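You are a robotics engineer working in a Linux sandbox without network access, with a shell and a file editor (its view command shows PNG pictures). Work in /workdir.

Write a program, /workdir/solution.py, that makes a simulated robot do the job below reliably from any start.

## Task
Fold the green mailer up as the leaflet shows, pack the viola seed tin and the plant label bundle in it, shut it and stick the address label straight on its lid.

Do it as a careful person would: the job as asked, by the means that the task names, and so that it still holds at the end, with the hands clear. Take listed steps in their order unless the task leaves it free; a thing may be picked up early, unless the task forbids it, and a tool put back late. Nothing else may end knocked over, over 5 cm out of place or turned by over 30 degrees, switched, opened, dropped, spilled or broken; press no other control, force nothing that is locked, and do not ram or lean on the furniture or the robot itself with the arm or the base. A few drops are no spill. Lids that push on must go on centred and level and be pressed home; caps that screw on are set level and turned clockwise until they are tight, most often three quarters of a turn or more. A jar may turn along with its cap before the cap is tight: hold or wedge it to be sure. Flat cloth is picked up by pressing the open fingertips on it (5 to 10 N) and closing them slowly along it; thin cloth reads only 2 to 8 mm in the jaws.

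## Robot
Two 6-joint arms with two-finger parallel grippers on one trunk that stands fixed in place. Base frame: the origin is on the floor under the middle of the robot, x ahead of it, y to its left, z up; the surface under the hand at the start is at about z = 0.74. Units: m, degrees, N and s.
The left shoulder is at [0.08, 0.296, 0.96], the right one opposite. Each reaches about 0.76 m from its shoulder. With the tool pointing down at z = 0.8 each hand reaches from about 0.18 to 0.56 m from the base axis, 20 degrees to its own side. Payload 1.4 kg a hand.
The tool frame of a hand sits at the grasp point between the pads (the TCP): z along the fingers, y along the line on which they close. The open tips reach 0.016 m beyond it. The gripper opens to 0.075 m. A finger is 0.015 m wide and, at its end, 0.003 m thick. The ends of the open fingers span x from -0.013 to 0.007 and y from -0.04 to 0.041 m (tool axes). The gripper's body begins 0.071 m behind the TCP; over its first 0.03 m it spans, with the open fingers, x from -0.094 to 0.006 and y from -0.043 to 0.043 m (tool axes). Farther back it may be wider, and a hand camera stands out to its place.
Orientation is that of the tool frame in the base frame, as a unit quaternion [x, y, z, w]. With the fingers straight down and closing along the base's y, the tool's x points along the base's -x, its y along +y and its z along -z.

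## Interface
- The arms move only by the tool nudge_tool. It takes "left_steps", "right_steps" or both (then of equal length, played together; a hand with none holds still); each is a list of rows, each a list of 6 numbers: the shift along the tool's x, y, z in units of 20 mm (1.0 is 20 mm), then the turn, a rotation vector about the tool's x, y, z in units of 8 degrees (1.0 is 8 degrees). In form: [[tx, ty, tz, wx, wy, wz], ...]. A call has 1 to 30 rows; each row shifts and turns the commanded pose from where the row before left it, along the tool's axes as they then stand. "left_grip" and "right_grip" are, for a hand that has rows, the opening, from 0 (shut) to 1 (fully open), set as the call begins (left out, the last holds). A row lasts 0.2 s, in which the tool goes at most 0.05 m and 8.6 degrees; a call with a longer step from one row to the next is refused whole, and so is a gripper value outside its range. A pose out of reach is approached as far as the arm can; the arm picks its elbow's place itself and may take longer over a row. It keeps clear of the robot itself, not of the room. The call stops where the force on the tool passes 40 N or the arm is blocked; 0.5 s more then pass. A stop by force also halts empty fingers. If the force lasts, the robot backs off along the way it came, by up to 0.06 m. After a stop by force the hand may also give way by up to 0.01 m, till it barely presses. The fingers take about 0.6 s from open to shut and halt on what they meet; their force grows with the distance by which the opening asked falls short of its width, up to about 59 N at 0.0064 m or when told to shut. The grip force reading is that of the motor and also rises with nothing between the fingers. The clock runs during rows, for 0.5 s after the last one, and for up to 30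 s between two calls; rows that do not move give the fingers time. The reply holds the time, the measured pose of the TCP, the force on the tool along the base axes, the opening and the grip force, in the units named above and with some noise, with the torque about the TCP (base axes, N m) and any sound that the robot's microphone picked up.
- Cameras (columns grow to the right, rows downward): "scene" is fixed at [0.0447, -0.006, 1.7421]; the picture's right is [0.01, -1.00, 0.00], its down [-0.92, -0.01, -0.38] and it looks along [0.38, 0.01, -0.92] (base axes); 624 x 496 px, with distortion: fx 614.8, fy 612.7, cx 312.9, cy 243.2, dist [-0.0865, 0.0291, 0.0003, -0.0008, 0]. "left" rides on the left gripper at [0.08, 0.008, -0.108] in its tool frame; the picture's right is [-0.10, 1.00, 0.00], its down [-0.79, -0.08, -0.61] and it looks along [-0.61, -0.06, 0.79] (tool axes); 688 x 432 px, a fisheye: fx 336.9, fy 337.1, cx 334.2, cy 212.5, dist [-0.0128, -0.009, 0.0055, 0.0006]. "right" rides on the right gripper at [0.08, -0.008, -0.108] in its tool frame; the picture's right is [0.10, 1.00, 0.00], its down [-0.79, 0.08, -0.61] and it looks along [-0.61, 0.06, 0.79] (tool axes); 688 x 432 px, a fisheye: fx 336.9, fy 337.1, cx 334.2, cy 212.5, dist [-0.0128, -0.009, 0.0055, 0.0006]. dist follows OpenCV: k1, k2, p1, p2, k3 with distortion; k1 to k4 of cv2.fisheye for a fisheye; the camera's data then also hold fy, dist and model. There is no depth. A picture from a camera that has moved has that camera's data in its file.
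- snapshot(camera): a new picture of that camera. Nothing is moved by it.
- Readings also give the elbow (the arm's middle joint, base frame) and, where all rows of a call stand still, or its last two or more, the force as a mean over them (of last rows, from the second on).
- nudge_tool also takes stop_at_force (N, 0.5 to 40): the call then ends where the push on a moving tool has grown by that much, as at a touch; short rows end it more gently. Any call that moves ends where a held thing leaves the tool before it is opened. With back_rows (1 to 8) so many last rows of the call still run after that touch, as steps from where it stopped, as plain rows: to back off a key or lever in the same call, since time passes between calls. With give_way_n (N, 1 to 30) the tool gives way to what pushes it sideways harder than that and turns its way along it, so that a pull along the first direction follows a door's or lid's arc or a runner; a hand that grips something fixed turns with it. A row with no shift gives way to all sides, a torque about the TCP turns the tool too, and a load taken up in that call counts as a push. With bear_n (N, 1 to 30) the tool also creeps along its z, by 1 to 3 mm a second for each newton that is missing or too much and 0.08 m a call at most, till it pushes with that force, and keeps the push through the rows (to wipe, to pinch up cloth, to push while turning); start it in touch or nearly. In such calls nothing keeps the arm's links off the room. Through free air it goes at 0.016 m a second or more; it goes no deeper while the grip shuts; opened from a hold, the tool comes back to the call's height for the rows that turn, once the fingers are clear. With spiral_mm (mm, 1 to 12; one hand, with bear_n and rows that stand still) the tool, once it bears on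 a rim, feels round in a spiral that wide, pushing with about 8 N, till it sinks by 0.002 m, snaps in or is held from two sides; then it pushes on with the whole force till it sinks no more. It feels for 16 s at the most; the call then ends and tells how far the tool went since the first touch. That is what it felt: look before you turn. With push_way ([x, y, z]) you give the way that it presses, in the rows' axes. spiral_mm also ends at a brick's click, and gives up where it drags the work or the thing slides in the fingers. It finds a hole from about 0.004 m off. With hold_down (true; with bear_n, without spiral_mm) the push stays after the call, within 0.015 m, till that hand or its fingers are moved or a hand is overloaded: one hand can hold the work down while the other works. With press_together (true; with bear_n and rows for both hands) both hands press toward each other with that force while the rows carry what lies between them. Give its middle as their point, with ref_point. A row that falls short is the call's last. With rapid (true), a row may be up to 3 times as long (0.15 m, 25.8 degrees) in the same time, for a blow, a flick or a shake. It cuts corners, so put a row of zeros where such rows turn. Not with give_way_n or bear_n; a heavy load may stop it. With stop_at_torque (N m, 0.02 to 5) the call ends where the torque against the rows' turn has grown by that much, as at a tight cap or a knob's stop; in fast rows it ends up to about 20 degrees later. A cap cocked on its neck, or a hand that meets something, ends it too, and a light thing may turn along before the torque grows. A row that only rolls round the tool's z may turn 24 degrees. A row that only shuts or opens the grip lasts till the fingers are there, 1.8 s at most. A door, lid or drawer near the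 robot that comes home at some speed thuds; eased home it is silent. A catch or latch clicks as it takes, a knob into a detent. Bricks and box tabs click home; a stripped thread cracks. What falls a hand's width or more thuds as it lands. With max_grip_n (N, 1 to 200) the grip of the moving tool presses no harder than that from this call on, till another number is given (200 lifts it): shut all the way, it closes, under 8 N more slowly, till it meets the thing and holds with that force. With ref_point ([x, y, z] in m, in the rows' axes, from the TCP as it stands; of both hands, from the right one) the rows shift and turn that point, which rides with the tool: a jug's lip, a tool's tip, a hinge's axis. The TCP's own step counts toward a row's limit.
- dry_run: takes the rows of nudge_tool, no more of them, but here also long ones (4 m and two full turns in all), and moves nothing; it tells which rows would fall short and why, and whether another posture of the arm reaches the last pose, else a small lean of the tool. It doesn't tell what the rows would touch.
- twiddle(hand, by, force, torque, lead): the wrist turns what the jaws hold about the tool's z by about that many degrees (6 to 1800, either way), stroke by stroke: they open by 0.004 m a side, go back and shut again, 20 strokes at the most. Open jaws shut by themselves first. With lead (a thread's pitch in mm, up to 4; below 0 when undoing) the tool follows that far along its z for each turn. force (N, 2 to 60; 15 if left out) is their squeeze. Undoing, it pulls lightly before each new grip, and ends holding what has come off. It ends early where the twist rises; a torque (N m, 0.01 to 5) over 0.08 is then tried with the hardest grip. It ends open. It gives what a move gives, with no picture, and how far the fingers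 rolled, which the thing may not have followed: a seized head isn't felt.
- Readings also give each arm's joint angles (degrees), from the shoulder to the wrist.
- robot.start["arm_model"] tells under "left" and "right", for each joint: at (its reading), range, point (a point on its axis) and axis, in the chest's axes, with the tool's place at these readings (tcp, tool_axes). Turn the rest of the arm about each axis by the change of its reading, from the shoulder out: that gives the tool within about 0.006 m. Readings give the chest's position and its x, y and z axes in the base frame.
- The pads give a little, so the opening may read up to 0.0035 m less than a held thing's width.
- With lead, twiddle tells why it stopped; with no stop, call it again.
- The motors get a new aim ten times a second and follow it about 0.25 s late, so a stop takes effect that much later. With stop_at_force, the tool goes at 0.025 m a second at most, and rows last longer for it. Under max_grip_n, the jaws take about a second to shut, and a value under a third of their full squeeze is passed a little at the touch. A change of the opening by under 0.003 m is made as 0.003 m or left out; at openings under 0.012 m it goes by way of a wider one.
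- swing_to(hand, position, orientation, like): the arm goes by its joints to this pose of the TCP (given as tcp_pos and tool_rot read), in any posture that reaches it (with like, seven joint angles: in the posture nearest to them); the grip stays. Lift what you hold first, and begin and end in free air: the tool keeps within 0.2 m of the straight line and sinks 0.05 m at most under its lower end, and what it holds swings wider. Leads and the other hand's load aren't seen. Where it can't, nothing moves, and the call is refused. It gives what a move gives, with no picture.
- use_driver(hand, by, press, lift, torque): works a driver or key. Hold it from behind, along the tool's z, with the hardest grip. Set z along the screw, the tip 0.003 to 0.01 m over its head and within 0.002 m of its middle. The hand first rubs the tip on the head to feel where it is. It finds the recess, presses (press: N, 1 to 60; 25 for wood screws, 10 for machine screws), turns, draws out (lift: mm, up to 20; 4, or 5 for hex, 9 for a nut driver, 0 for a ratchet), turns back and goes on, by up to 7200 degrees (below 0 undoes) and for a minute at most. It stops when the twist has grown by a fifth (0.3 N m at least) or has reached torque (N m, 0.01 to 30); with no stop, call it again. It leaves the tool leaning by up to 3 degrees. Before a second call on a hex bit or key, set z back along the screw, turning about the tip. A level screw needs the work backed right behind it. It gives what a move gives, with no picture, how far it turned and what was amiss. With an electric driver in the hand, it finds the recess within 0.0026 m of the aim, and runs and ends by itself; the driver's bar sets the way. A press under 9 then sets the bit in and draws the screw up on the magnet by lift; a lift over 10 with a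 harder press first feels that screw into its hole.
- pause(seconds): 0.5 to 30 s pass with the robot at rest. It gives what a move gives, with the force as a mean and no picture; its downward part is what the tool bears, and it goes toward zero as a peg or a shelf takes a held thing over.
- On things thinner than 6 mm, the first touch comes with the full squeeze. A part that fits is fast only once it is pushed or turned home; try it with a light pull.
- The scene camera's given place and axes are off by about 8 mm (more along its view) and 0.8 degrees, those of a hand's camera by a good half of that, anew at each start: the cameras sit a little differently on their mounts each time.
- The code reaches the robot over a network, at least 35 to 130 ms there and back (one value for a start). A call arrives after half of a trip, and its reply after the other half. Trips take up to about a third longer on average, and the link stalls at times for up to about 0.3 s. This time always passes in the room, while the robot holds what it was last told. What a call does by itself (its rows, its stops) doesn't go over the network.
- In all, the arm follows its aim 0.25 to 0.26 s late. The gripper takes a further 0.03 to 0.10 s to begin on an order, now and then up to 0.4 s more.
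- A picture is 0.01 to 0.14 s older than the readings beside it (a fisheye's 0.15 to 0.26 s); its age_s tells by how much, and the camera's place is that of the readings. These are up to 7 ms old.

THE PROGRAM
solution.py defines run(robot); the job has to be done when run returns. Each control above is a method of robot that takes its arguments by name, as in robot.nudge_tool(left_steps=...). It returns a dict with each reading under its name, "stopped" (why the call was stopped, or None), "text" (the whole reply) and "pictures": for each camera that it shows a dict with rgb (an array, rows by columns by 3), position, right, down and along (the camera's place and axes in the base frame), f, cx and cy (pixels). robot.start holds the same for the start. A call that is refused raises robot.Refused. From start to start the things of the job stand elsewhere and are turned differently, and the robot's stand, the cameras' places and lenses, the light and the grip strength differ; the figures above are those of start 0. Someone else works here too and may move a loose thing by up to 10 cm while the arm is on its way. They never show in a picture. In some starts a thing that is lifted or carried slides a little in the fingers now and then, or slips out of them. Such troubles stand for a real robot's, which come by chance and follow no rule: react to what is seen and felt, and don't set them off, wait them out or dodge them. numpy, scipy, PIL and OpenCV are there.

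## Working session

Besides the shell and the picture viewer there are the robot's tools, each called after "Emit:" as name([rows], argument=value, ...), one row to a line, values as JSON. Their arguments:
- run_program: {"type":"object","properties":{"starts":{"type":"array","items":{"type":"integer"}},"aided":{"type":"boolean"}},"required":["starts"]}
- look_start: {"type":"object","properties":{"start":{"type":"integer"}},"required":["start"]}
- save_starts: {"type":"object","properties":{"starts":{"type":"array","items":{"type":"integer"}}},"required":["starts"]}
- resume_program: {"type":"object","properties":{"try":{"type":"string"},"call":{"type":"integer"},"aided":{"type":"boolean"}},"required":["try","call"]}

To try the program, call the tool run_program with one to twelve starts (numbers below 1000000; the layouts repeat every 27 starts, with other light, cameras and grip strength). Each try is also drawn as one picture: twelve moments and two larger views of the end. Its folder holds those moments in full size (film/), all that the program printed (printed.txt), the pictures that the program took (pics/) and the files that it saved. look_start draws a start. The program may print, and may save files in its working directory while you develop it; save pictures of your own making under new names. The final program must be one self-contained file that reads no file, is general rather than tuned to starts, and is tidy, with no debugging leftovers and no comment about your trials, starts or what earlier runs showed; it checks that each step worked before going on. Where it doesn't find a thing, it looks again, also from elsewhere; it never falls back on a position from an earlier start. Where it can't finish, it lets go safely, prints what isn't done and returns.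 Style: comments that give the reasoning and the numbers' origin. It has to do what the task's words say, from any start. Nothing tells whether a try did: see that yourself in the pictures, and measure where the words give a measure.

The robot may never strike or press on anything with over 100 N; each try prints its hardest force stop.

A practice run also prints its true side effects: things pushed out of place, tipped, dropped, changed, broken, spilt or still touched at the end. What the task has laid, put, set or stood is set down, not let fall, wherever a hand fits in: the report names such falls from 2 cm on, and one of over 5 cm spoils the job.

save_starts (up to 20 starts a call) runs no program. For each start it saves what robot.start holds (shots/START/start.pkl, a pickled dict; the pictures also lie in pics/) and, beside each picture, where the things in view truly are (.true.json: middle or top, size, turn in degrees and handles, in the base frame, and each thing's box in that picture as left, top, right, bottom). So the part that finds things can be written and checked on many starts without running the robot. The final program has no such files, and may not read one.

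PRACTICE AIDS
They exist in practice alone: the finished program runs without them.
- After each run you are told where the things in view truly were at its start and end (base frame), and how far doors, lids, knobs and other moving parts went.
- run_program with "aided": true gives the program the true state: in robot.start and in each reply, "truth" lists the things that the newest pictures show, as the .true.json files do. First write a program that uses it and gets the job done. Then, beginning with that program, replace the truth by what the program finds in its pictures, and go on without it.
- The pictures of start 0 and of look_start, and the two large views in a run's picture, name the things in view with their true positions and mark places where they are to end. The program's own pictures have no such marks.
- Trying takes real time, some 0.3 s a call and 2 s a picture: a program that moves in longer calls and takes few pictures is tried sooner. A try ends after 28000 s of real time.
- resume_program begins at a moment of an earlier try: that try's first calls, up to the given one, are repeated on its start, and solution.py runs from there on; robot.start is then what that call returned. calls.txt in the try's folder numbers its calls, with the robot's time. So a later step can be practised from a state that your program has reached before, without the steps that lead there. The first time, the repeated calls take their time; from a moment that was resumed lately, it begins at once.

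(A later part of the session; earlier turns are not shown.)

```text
truly, at the end (base frame, m): address label middle [0.306, -0.396, 0.815], turned -65.0 degrees; green mailer left wall top middle [0.388, 0.066, 0.803], turned to 79.7 degrees (shut 90.0, open 0.0); green mailer left outer wall middle [0.388, 0.07, 0.772], turned to 89.6 degrees (shut 90.0, open 0.0); green mailer left inner wall middle [0.388, 0.063, 0.774], turned to 99.5 degrees (shut 90.0, open 0.0); label feeder middle [0.342, -0.379, 0.777], turned -65.0 degrees; green mailer lid middle [0.39, -0.024, 0.8], turned to 91.4 degrees (shut 90.0, open 0.0); green mailer front wall middle [0.335, -0.024, 0.772], turned to 89.3 degrees (shut 90.0, open 0.0); green mailer back wall middle [0.442, -0.023, 0.772], turned to 91.1 degrees (shut 90.0, open 0.0); green mailer right lid wing middle [0.391, -0.102, 0.778], turned to 99.8 degrees (shut 90.0, open 0.0); green mailer right wall top middle [0.39, -0.114, 0.802], turned to 92.1 degrees (shut 90.0, open 0.0); green mailer right inner wall middle [0.39, -0.11, 0.772], turned to 87.3 degrees (shut 90.0, open 0.0); green mailer right outer wall middle [0.39, -0.117, 0.772], turned to 89.6 degrees (shut 90.0, open 0.0); cover card middle [0.358, 0.535, 0.751], turned -89.0 degrees; batten rest middle [0.406, 0.535, 0.744], turned -90.0 degrees; blue blotter middle [0.443, 0.535, 0.751], turned -89.0 degrees; pink blotter middle [0.273, 0.535, 0.751], turned -91.0 degrees
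truly, parts that move: green mailer left inner wall turns from 90 (shut) to 0 (open) degrees: 0 at the start, -0.2 to 111.8 on the way, 99.5 at the end; green mailer left wall top turns from 90 (shut) to 0 (open) degrees: 0 at the start, -0.2 to 90.6 on the way, 79.7 at the end; green mailer left outer wall turns from 90 (shut) to 0 (open) degrees: -0 at the start, -6 to 90.8 on the way, 89.6 at the end; green mailer left front ear turns from 90 (shut) to 0 (open) degrees: -0 at the start, -33.4 to 162.9 on the way, 89.5 at the end; green mailer left back ear turns from 90 (shut) to 0 (open) degrees: 0 at the start, -27.8 to 163 on the way, 89.5 at the end; green mailer right front ear turns from 90 (shut) to 0 (open) degrees: -0 at the start, -23.5 to 147.1 on the way, 89.5 at the end; green mailer right outer wall turns from 90 (shut) to 0 (open) degrees: -0 at the start, -0.2 to 90.4 on the way, 89.6 at the end; green mailer front wall turns from 90 (shut) to 0 (open) degrees: 0 at the start, -0.1 to 144.8 on the way, 89.3 at the end
414 While trying to pack the seed tin: the viola seed tin slipped from the jaws.
623 While trying to stick on the label: the address label could not be made out from close by.
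669 While trying to stick on the label: the address label could not be made out from close by.
715 While trying to stick on the label: the address label could not be made out from close by.
761 While trying to stick on the label: the address label could not be made out from close by.

start 21: the program ran to its end; ended at 1139 s after 603 calls; force stops 0; side effects: none; picture: runs/106_start21/film.png
truly, at the start (base frame, m): green mailer middle [0.318, 0.061, 0.741], turned -60.0 degrees; viola seed tin middle [0.247, 0.427, 0.748], turned 122.0 degrees; green mailer inside top [0.321, 0.063, 0.743], turned -60.0 degrees; plant label bundle middle [0.462, 0.414, 0.748], turned -141.0 degrees; address label middle [0.371, -0.294, 0.815], turned -103.0 degrees; green mailer front wall middle [0.246, 0.019, 0.741], turned to 0.0 degrees (shut 90.0, open 0.0); green mailer right front ear middle [0.304, -0.078, 0.741], turned to -0.0 degrees (shut 90.0, open 0.0); green mailer right outer wall middle [0.38, -0.046, 0.741], turned to -0.0 degrees (shut 90.0, open 0.0); green mailer right wall top middle [0.397, -0.075, 0.741], turned to 0.0 degrees (shut 90.0, open 0.0); green mailer left inner wall middle [0.222, 0.227, 0.741], turned to 0.0 degrees (shut 90.0, open 0.0); green mailer left back ear middle [0.332, 0.201, 0.741], turned to 0.0 degrees (shut 90.0, open 0.0); green mailer left wall top middle [0.239, 0.198, 0.741], turned to 0.0 degrees (shut 90.0, open 0.0); green mailer left outer wall middle [0.256, 0.169, 0.741], turned to -0.0 degrees (shut 90.0, open 0.0); green mailer right inner wall middle [0.414, -0.104, 0.741], turned to 0.0 degrees (shut 90.0, open 0.0); green mailer left lid wing middle [0.41, 0.235, 0.741], turned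 to 0.0 degrees (shut 90.0, open 0.0); green mailer left front ear middle [0.189, 0.118, 0.741], turned to -0.0 degrees (shut 90.0, open 0.0)
truly, at the end (base frame, m): address label middle [0.378, -0.002, 0.802], turned -88.0 degrees; green mailer right wall top middle [0.376, -0.069, 0.803], turned to 89.0 degrees (shut 90.0, open 0.0); green mailer left wall top middle [0.366, 0.111, 0.803], turned to 81.9 degrees (shut 90.0, open 0.0); green mailer right outer wall middle [0.377, -0.073, 0.772], turned to 89.5 degrees (shut 90.0, open 0.0); green mailer left outer wall middle [0.365, 0.114, 0.772], turned to 89.6 degrees (shut 90.0, open 0.0); green mailer right lid wing middle [0.377, -0.062, 0.778], turned to 89.0 degrees (shut 90.0, open 0.0); green mailer right inner wall middle [0.376, -0.066, 0.773], turned to 90.3 degrees (shut 90.0, open 0.0); green mailer left inner wall middle [0.366, 0.107, 0.773], turned to 97.4 degrees (shut 90.0, open 0.0); green mailer left lid wing middle [0.367, 0.103, 0.778], turned to 89.0 degrees (shut 90.0, open 0.0); label feeder middle [0.411, -0.304, 0.777], turned -103.0 degrees; green mailer lid middle [0.371, 0.021, 0.8], turned to 91.4 degrees (shut 90.0, open 0.0); green mailer front wall middle [0.317, 0.017, 0.772], turned to 89.3 degrees (shut 90.0, open 0.0); green mailer back wall middle [0.424, 0.024, 0.772], turned to 91.1 degrees (shut 90.0, open 0.0); cover card middle [0.308, 0.585, 0.751], turned -89.0 degrees; batten rest middle [0.356, 0.585, 0.744], turned -90.0 degrees; blue blotter middle [0.393, 0.585, 0.751], turned -89.0 degrees
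truly, parts that move: green mailer front wall turns from 90 (shut) to 0 (open) degrees: 0 at the start, 0 to 145.6 on the way, 89.3 at the end; green mailer right front ear turns from 90 (shut) to 0 (open) degrees: -0 at the start, -25.5 to 142.1 on the way, 89.5 at the end; green mailer right outer wall turns from 90 (shut) to 0 (open) degrees: -0 at the start, -0.1 to 90.4 on the way, 89.5 at the end; green mailer right wall top turns from 90 (shut) to 0 (open) degrees: 0 at the start, 0 to 99.4 on the way, 89 at the end; green mailer left inner wall turns from 90 (shut) to 0 (open) degrees: 0 at the start, -0.1 to 110.1 on the way, 97.4 at the end; green mailer left back ear turns from 90 (shut) to 0 (open) degrees: 0 at the start, -39.3 to 166.9 on the way, 89.5 at the end; green mailer left wall top turns from 90 (shut) to 0 (open) degrees: 0 at the start, 0 to 90 on the way, 81.9 at the end; green mailer left outer wall turns from 90 (shut) to 0 (open) degrees: -0 at the start, -6.4 to 90.6 on the way, 89.6 at the end
The mailer is folded, packed, shut and labelled.

start 22: the program ran to its end; ended at 1146 s after 601 calls; force stops 0; side effects: none; picture: runs/106_start22/film.png
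truly, at the start (base frame, m): green mailer middle [0.375, -0.008, 0.741], turned -78.0 degrees; viola seed tin middle [0.336, 0.322, 0.748], turned 127.0 degrees; green mailer inside top [0.379, -0.007, 0.743], turned -78.0 degrees; plant label bundle middle [0.521, 0.248, 0.748], turned 28.0 degrees; address label middle [0.366, -0.43, 0.815], turned -113.0 degrees; green mailer right front ear middle [0.319, -0.137, 0.741], turned to -0.0 degrees (shut 90.0, open 0.0); green mailer right outer wall middle [0.402, -0.129, 0.741], turned to -0.0 degrees (shut 90.0, open 0.0); green mailer front wall middle [0.293, -0.026, 0.741], turned to 0.0 degrees (shut 90.0, open 0.0); green mailer right wall top middle [0.409, -0.162, 0.741], turned to 0.0 degrees (shut 90.0, open 0.0); green mailer right inner wall middle [0.416, -0.195, 0.741], turned to 0.0 degrees (shut 90.0, open 0.0); green mailer left wall top middle [0.341, 0.146, 0.741], turned to 0.0 degrees (shut 90.0, open 0.0); green mailer left inner wall middle [0.334, 0.178, 0.741], turned to 0.0 degrees (shut 90.0, open 0.0); green mailer left outer wall middle [0.348, 0.113, 0.741], turned to -0.0 degrees (shut 90.0, open 0.0); green mailer left front ear middle [0.27, 0.085, 0.741], turned to -0.0 degrees (shut 90.0, open 0.0); green mailer right back ear middle [0.48, -0.101, 0.741], turned to 0.0 degrees (shut 90.0, open 0.0); green mailer left back ear middle [0.431, 0.12, 0.741], turned to 0.0 degrees (shut 90.0, open 0.0)
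truly, at the end (base frame, m): address label middle [0.413, -0.025, 0.802], turned -90.0 degrees; green mailer right wall top middle [0.411, -0.095, 0.802], turned to 91.2 degrees (shut 90.0, open 0.0); green mailer left wall top middle [0.41, 0.086, 0.803], turned to 82.4 degrees (shut 90.0, open 0.0); green mailer left outer wall middle [0.41, 0.089, 0.772], turned to 89.6 degrees (shut 90.0, open 0.0); green mailer right outer wall middle [0.411, -0.098, 0.772], turned to 89.6 degrees (shut 90.0, open 0.0); green mailer left inner wall middle [0.41, 0.082, 0.773], turned to 96.9 degrees (shut 90.0, open 0.0); green mailer right lid wing middle [0.413, -0.087, 0.778], turned to 89.0 degrees (shut 90.0, open 0.0); green mailer left lid wing middle [0.412, 0.078, 0.778], turned to 89.0 degrees (shut 90.0, open 0.0); green mailer right inner wall middle [0.411, -0.091, 0.772], turned to 88.1 degrees (shut 90.0, open 0.0); green mailer lid middle [0.411, -0.004, 0.8], turned to 91.5 degrees (shut 90.0, open 0.0); green mailer front wall middle [0.357, -0.005, 0.772], turned to 89.3 degrees (shut 90.0, open 0.0); green mailer back wall middle [0.464, -0.004, 0.772], turned to 91.1 degrees (shut 90.0, open 0.0); label feeder middle [0.404, -0.446, 0.777], turned -113.0 degrees; cover card middle [0.408, 0.485, 0.751], turned -89.0 degrees; pink blotter middle [0.323, 0.485, 0.751], turned -91.0 degrees; batten rest middle [0.456, 0.485, 0.744], turned -90.0 degrees
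truly, parts that move: green mailer right front ear turns from 90 (shut) to 0 (open) degrees: -0 at the start, -33.6 to 155.9 on the way, 89.5 at the end; green mailer right outer wall turns from 90 (shut) to 0 (open) degrees: -0 at the start, -6 to 90.5 on the way, 89.6 at the end; green mailer front wall turns from 90 (shut) to 0 (open) degrees: 0 at the start, -0.1 to 146.7 on the way, 89.3 at the end; green mailer right wall top turns from 90 (shut) to 0 (open) degrees: 0 at the start, -0.2 to 99.2 on the way, 91.2 at the end; green mailer right inner wall turns from 90 (shut) to 0 (open) degrees: 0 at the start, -0.1 to 110.7 on the way, 88.1 at the end; green mailer left wall top turns from 90 (shut) to 0 (open) degrees: 0 at the start, 0 to 91.3 on the way, 82.4 at the end; green mailer left inner wall turns from 90 (shut) to 0 (open) degrees: 0 at the start, -0.1 to 108.6 on the way, 96.9 at the end; green mailer left outer wall turns from 90 (shut) to 0 (open) degrees: -0 at the start, -0.1 to 90.3 on the way, 89.6 at the end
571 While trying to stick on the label: the crease lid is at 85 degrees.
The mailer is folded, packed, shut and labelled.

start 23: the program ran to its end; ended at 1186 s after 596 calls; force stops 0; side effects: none; picture: runs/106_start23/film.png
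truly, at the start (base frame, m): green mailer middle [0.373, -0.06, 0.741], turned -74.0 degrees; viola seed tin middle [0.405, 0.265, 0.748], turned 66.0 degrees; green mailer inside top [0.377, -0.059, 0.743], turned -74.0 degrees; plant label bundle middle [0.557, 0.219, 0.748], turned -26.0 degrees; address label middle [0.483, -0.332, 0.815], turned -90.0 degrees; green mailer left inner wall middle [0.321, 0.124, 0.741], turned to 0.0 degrees (shut 90.0, open 0.0); green mailer left wall top middle [0.33, 0.092, 0.741], turned to 0.0 degrees (shut 90.0, open 0.0); green mailer left outer wall middle [0.339, 0.06, 0.741], turned to -0.0 degrees (shut 90.0, open 0.0); green mailer left back ear middle [0.422, 0.072, 0.741], turned to 0.0 degrees (shut 90.0, open 0.0); green mailer left front ear middle [0.263, 0.027, 0.741], turned to -0.0 degrees (shut 90.0, open 0.0); green mailer right front ear middle [0.324, -0.191, 0.741], turned to -0.0 degrees (shut 90.0, open 0.0); green mailer front wall middle [0.292, -0.082, 0.741], turned to 0.0 degrees (shut 90.0, open 0.0); green mailer right outer wall middle [0.406, -0.179, 0.741], turned to -0.0 degrees (shut 90.0, open 0.0); green mailer right wall top middle [0.415, -0.212, 0.741], turned to 0.0 degrees (shut 90.0, open 0.0); green mailer left lid wing middle [0.505, 0.086, 0.741], turned to 0.0 degrees (shut 90.0, open 0.0); green mailer back wall middle [0.454, -0.037, 0.741], turned to -0.0 degrees (shut 90.0, open 0.0)
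truly, at the end (base frame, m): green mailer middle [0.406, 0.002, 0.741], turned -94.0 degrees; address label middle [0.407, -0.018, 0.802], turned -93.0 degrees; green mailer left wall top middle [0.412, 0.092, 0.803], turned to 79.8 degrees (shut 90.0, open 0.0); green mailer right wall top middle [0.4, -0.088, 0.802], turned to 91.8 degrees (shut 90.0, open 0.0); green mailer left outer wall middle [0.412, 0.096, 0.772], turned to 89.6 degrees (shut 90.0, open 0.0); green mailer right outer wall middle [0.4, -0.091, 0.772], turned to 89.6 degrees (shut 90.0, open 0.0); green mailer left inner wall middle [0.412, 0.089, 0.774], turned to 99.4 degrees (shut 90.0, open 0.0); green mailer right inner wall middle [0.401, -0.084, 0.772], turned to 87.5 degrees (shut 90.0, open 0.0); green mailer right lid wing middle [0.402, -0.076, 0.778], turned to 99.6 degrees (shut 90.0, open 0.0); green mailer lid middle [0.406, 0.002, 0.8], turned to 91.5 degrees (shut 90.0, open 0.0); green mailer front wall middle [0.352, 0.006, 0.772], turned to 89.3 degrees (shut 90.0, open 0.0); label feeder middle [0.523, -0.332, 0.777], turned -90.0 degrees; green mailer back wall middle [0.459, -0.001, 0.772], turned to 91.1 degrees (shut 90.0, open 0.0); cover card middle [0.358, 0.485, 0.751], turned -89.0 degrees; batten rest middle [0.406, 0.485, 0.744], turned -90.0 degrees; blue blotter middle [0.443, 0.485, 0.751], turned -89.0 degrees
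truly, parts that move: green mailer left inner wall turns from 90 (shut) to 0 (open) degrees: 0 at the start, -0.1 to 113.9 on the way, 99.4 at the end; green mailer left wall top turns from 90 (shut) to 0 (open) degrees: 0 at the start, -0.3 to 90.8 on the way, 79.8 at the end; green mailer left outer wall turns from 90 (shut) to 0 (open) degrees: -0 at the start, -6.7 to 90.5 on the way, 89.6 at the end; green mailer left back ear turns from 90 (shut) to 0 (open) degrees: 0 at the start, -27.8 to 160.7 on the way, 89.5 at the end; green mailer left front ear turns from 90 (shut) to 0 (open) degrees: -0 at the start, -33 to 156.6 on the way, 89.5 at the end; green mailer right front ear turns from 90 (shut) to 0 (open) degrees: -0 at the start, -32.9 to 161 on the way, 89.5 at the end; green mailer front wall turns from 90 (shut) to 0 (open) degrees: 0 at the start, 0 to 148.1 on the way, 89.3 at the end; green mailer right outer wall turns from 90 (shut) to 0 (open) degrees: -0 at the start, -0.2 to 90.5 on the way, 89.6 at the end
The mailer is folded, packed, shut and labelled.

start 24: the program did not end by itself; ended at 72 s after 59 calls; force stops 0; side effects: none; picture: runs/106_start24/film.png
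truly, at the start (base frame, m): green mailer middle [0.386, 0.042, 0.741], turned -124.0 degrees; viola seed tin middle [0.335, 0.32, 0.748], turned -94.0 degrees; green mailer inside top [0.389, 0.04, 0.743], turned -124.0 degrees; plant label bundle middle [0.439, 0.267, 0.748], turned 76.0 degrees; address label middle [0.519, -0.405, 0.815], turned -88.0 degrees; green mailer right wall top middle [0.297, -0.088, 0.741], turned to 0.0 degrees (shut 90.0, open 0.0); green mailer right inner wall middle [0.278, -0.116, 0.741], turned to 0.0 degrees (shut 90.0, open 0.0); green mailer right outer wall middle [0.316, -0.06, 0.741], turned to -0.0 degrees (shut 90.0, open 0.0); green mailer right back ear middle [0.39, -0.098, 0.741], turned to 0.0 degrees (shut 90.0, open 0.0); green mailer left front ear middle [0.382, 0.182, 0.741], turned to -0.0 degrees (shut 90.0, open 0.0); green mailer right front ear middle [0.254, -0.005, 0.741], turned to -0.0 degrees (shut 90.0, open 0.0); green mailer front wall middle [0.317, 0.089, 0.741], turned to 0.0 degrees (shut 90.0, open 0.0); green mailer right lid wing middle [0.465, -0.138, 0.741], turned to 0.0 degrees (shut 90.0, open 0.0); green mailer left outer wall middle [0.456, 0.145, 0.741], turned to -0.0 degrees (shut 90.0, open 0.0); green mailer left wall top middle [0.475, 0.173, 0.741], turned to 0.0 degrees (shut 90.0, open 0.0); green mailer left inner wall middle [0.494, 0.2, 0.741], turned to 0.0 degrees (shut 90.0, open 0.0)
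truly, at the end (base frame, m): green mailer middle [0.386, 0.042, 0.741], turned -124.0 degrees; viola seed tin middle [0.335, 0.32, 0.748], turned -94.0 degrees; green mailer inside top [0.389, 0.04, 0.743], turned -124.0 degrees; plant label bundle middle [0.439, 0.267, 0.748], turned 76.0 degrees; address label middle [0.519, -0.405, 0.815], turned -88.0 degrees; pink blotter middle [0.323, 0.485, 0.751], turned -91.0 degrees; cover card middle [0.408, 0.485, 0.751], turned -89.0 degrees; green mailer left front ear middle [0.382, 0.182, 0.741], turned to -0.0 degrees (shut 90.0, open 0.0); green mailer right inner wall middle [0.278, -0.116, 0.741], turned to 0.0 degrees (shut 90.0, open 0.0); batten rest middle [0.456, 0.485, 0.744], turned -90.0 degrees; green mailer right wall top middle [0.297, -0.088, 0.741], turned to 0.0 degrees (shut 90.0, open 0.0); green mailer front wall middle [0.317, 0.089, 0.741], turned to 0.0 degrees (shut 90.0, open 0.0); blue blotter middle [0.493, 0.485, 0.751], turned -89.0 degrees; green mailer left inner wall middle [0.494, 0.2, 0.741], turned to 0.0 degrees (shut 90.0, open 0.0); green mailer left wall top middle [0.475, 0.173, 0.741], turned to 0.0 degrees (shut 90.0, open 0.0); green mailer right back ear middle [0.39, -0.098, 0.741], turned to 0.0 degrees (shut 90.0, open 0.0)
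truly, parts that move: green mailer right wall top turns from 90 (shut) to 0 (open) degrees: 0 at the start, 0 to 0 on the way, 0 at the end; green mailer right inner wall turns from 90 (shut) to 0 (open) degrees: 0 at the start, 0 to 0 on the way, 0 at the end; green mailer right outer wall turns from 90 (shut) to 0 (open) degrees: -0 at the start, -0 to -0 on the way, -0 at the end; green mailer right back ear turns from 90 (shut) to 0 (open) degrees: 0 at the start, 0 to 0 on the way, 0 at the end; green mailer left front ear turns from 90 (shut) to 0 (open) degrees: -0 at the start, -0 to -0 on the way, -0 at the end; green mailer right front ear turns from 90 (shut) to 0 (open) degrees: -0 at the start, -0 to -0 on the way, -0 at the end; green mailer front wall turns from 90 (shut) to 0 (open) degrees: 0 at the start, 0 to 0 on the way, 0 at the end; green mailer right lid wing turns from 90 (shut) to 0 (open) degrees: 0 at the start, 0 to 0 on the way, 0 at the end

start 25: the program ran to its end; ended at 1317 s after 716 calls; force stops 1, the hardest at 42 N; side effects: none; picture: runs/106_start25/film.png
truly, at the start (base frame, m): green mailer middle [0.319, -0.019, 0.741], turned -69.0 degrees; viola seed tin middle [0.472, 0.281, 0.748], turned -87.0 degrees; green mailer inside top [0.322, -0.018, 0.743], turned -69.0 degrees; plant label bundle middle [0.269, 0.278, 0.748], turned -33.0 degrees; address label middle [0.48, -0.334, 0.815], turned -57.0 degrees; green mailer right outer wall middle [0.364, -0.134, 0.741], turned to -0.0 degrees (shut 90.0, open 0.0); green mailer right front ear middle [0.283, -0.155, 0.741], turned to -0.0 degrees (shut 90.0, open 0.0); green mailer right wall top middle [0.376, -0.166, 0.741], turned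 to 0.0 degrees (shut 90.0, open 0.0); green mailer front wall middle [0.241, -0.05, 0.741], turned to 0.0 degrees (shut 90.0, open 0.0); green mailer right inner wall middle [0.389, -0.197, 0.741], turned to 0.0 degrees (shut 90.0, open 0.0); green mailer right back ear middle [0.437, -0.094, 0.741], turned to 0.0 degrees (shut 90.0, open 0.0); green mailer back wall middle [0.397, 0.012, 0.741], turned to -0.0 degrees (shut 90.0, open 0.0); green mailer left wall top middle [0.261, 0.128, 0.741], turned to 0.0 degrees (shut 90.0, open 0.0); green mailer left back ear middle [0.354, 0.117, 0.741], turned to 0.0 degrees (shut 90.0, open 0.0); green mailer left outer wall middle [0.273, 0.096, 0.741], turned to -0.0 degrees (shut 90.0, open 0.0); green mailer left inner wall middle [0.249, 0.159, 0.741], turned to 0.0 degrees (shut 90.0, open 0.0)
truly, at the end (base frame, m): address label middle [0.276, -0.308, 0.74], turned 89.0 degrees; green mailer left wall top middle [0.414, 0.082, 0.803], turned to 82.1 degrees (shut 90.0, open 0.0); green mailer left outer wall middle [0.414, 0.085, 0.772], turned to 89.6 degrees (shut 90.0, open 0.0); green mailer left inner wall middle [0.414, 0.078, 0.773], turned to 97.2 degrees (shut 90.0, open 0.0); green mailer left lid wing middle [0.415, 0.074, 0.778], turned to 89.0 degrees (shut 90.0, open 0.0); green mailer lid middle [0.416, -0.008, 0.8], turned to 91.4 degrees (shut 90.0, open 0.0); green mailer front wall middle [0.361, -0.009, 0.772], turned to 89.3 degrees (shut 90.0, open 0.0); green mailer back wall middle [0.468, -0.007, 0.772], turned to 91.2 degrees (shut 90.0, open 0.0); green mailer right wall top middle [0.416, -0.098, 0.802], turned to 91.0 degrees (shut 90.0, open 0.0); green mailer right outer wall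 middle [0.416, -0.102, 0.772], turned to 89.6 degrees (shut 90.0, open 0.0); green mailer right lid wing middle [0.417, -0.09, 0.778], turned to 89.0 degrees (shut 90.0, open 0.0); green mailer right inner wall middle [0.416, -0.095, 0.772], turned to 88.3 degrees (shut 90.0, open 0.0); blue blotter middle [0.393, 0.485, 0.751], turned -89.0 degrees; batten rest middle [0.356, 0.485, 0.744], turned -90.0 degrees; cover card middle [0.308, 0.485, 0.751], turned -89.0 degrees; cover card middle [0.478, 0.485, 0.751], turned -91.0 degrees
truly, parts that move: green mailer right outer wall turns from 90 (shut) to 0 (open) degrees: -0 at the start, -0.2 to 90.5 on the way, 89.6 at the end; green mailer right front ear turns from 90 (shut) to 0 (open) degrees: -0 at the start, -26.5 to 155.7 on the way, 89.5 at the end; green mailer right wall top turns from 90 (shut) to 0 (open) degrees: 0 at the start, 0 to 99.5 on the way, 91 at the end; green mailer front wall turns from 90 (shut) to 0 (open) degrees: 0 at the start, 0 to 145.9 on the way, 89.3 at the end; green mailer right inner wall turns from 90 (shut) to 0 (open) degrees: 0 at the start, -0.1 to 106 on the way, 88.3 at the end; green mailer right back ear turns from 90 (shut) to 0 (open) degrees: 0 at the start, -28.7 to 168.7 on the way, 89.5 at the end; green mailer back wall turns from 90 (shut) to 0 (open) degrees: -0 at the start, -0 to 92 on the way, 91.2 at the end; green mailer left wall top turns from 90 (shut) to 0 (open) degrees: 0 at the start, 0 to 94.5 on the way, 82.1 at the end
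128 While trying to fold the front wall: a move stopped in row 9 (right hand): the force on the tool passed its limit at 42 N (the readings are from after the stop).
601 While trying to stick on the label: the right jaws shut on 12.0 mm.
640 While trying to stick on the label: the address label was not found.
678 While trying to stick on the label: the address label was not found.
716 While trying to stick on the label: the address label was not found.

start 26: the program ran to its end; ended at 1296 s after 694 calls; force stops 0; side effects: none; picture: runs/106_start26/film.png
truly, at the start (base frame, m): green mailer middle [0.283, 0.176, 0.741], turned -91.0 degrees; viola seed tin middle [0.284, 0.469, 0.748], turned -146.0 degrees; green mailer inside top [0.287, 0.176, 0.743], turned -91.0 degrees; plant label bundle middle [0.423, 0.414, 0.748], turned 161.0 degrees; address label middle [0.389, -0.252, 0.815], turned -101.0 degrees; green mailer right wall top middle [0.281, 0.019, 0.741], turned to 0.0 degrees (shut 90.0, open 0.0); green mailer right outer wall middle [0.281, 0.052, 0.741], turned to -0.0 degrees (shut 90.0, open 0.0); green mailer right inner wall middle [0.28, -0.015, 0.741], turned to 0.0 degrees (shut 90.0, open 0.0); green mailer right front ear middle [0.199, 0.064, 0.741], turned to -0.0 degrees (shut 90.0, open 0.0); green mailer right back ear middle [0.364, 0.062, 0.741], turned to 0.0 degrees (shut 90.0, open 0.0); green mailer front wall middle [0.199, 0.178, 0.741], turned to -0.0 degrees (shut 90.0, open 0.0); green mailer left inner wall middle [0.286, 0.368, 0.741], turned to 0.0 degrees (shut 90.0, open 0.0); green mailer left wall top middle [0.286, 0.334, 0.741], turned to 0.0 degrees (shut 90.0, open 0.0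); green mailer back wall middle [0.367, 0.175, 0.741], turned to -0.0 degrees (shut 90.0, open 0.0); green mailer right lid wing middle [0.448, 0.069, 0.741], turned to 0.0 degrees (shut 90.0, open 0.0); green mailer left outer wall middle [0.285, 0.3, 0.741], turned to -0.0 degrees (shut 90.0, open 0.0)
truly, at the end (base frame, m): green mailer middle [0.418, 0.035, 0.741], turned -96.0 degrees; viola seed tin middle [0.44, 0.027, 0.751], turned 83.0 degrees; green mailer inside top [0.422, 0.035, 0.743], turned -96.0 degrees; plant label bundle middle [0.393, 0.033, 0.751], turned 83.0 degrees; address label middle [0.389, -0.252, 0.815], turned -101.0 degrees; green mailer left lid wing middle [0.424, 0.117, 0.814], turned to 89.0 degrees (shut 90.0, open 0.0); green mailer left wall top middle [0.428, 0.125, 0.803], turned to 77.6 degrees (shut 90.0, open 0.0); green mailer right wall top middle [0.408, -0.055, 0.802], turned to 91.6 degrees (shut 90.0, open 0.0); green mailer right lid wing middle [0.406, -0.044, 0.814], turned to 95.5 degrees (shut 90.0, open 0.0); green mailer left outer wall middle [0.429, 0.128, 0.772], turned to 89.7 degrees (shut 90.0, open 0.0); label feeder middle [0.429, -0.26, 0.777], turned -101.0 degrees; green mailer right outer wall middle [0.408, -0.058, 0.772], turned to 89.6 degrees (shut 90.0, open 0.0); green mailer left inner wall middle [0.428, 0.121, 0.774], turned to 101.6 degrees (shut 90.0, open 0.0); green mailer tuck flap middle [0.362, 0.041, 0.848], turned to 63.6 degrees (shut 90.0, open 0.0); green mailer lid middle [0.428, 0.034, 0.832], turned to 54.2 degrees (shut 90.0, open 0.0); green mailer front wall middle [0.366, 0.041, 0.772], turned to 90.8 degrees (shut 90.0, open 0.0)
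truly, parts that move: green mailer right wall top turns from 90 (shut) to 0 (open) degrees: 0 at the start, 0 to 99 on the way, 91.6 at the end; green mailer right outer wall turns from 90 (shut) to 0 (open) degrees: -0 at the start, -0.9 to 90.5 on the way, 89.6 at the end; green mailer right inner wall turns from 90 (shut) to 0 (open) degrees: 0 at the start, -0.1 to 105.4 on the way, 87.7 at the end; green mailer right front ear turns from 90 (shut) to 0 (open) degrees: -0 at the start, -28.9 to 158.4 on the way, 89.5 at the end; green mailer right back ear turns from 90 (shut) to 0 (open) degrees: 0 at the start, -37.6 to 168.1 on the way, 89.5 at the end; green mailer front wall turns from 90 (shut) to 0 (open) degrees: -0 at the start, -0 to 147.2 on the way, 90.8 at the end; green mailer left inner wall turns from 90 (shut) to 0 (open) degrees: 0 at the start, -0.1 to 111.2 on the way, 101.6 at the end; green mailer left wall top turns from 90 (shut) to 0 (open) degrees: 0 at the start, -0.2 to 90 on the way, 77.6 at the end
542 While trying to shut the lid: the crease lid is at 53 degrees.
580 While trying to shut the lid: the crease lid is at 53 degrees.
618 While trying to shut the lid: the crease lid is at 53 degrees.
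656 While trying to shut the lid: the crease lid is at 53 degrees.
694 While trying to shut the lid: the crease lid is at 53 degrees.
```

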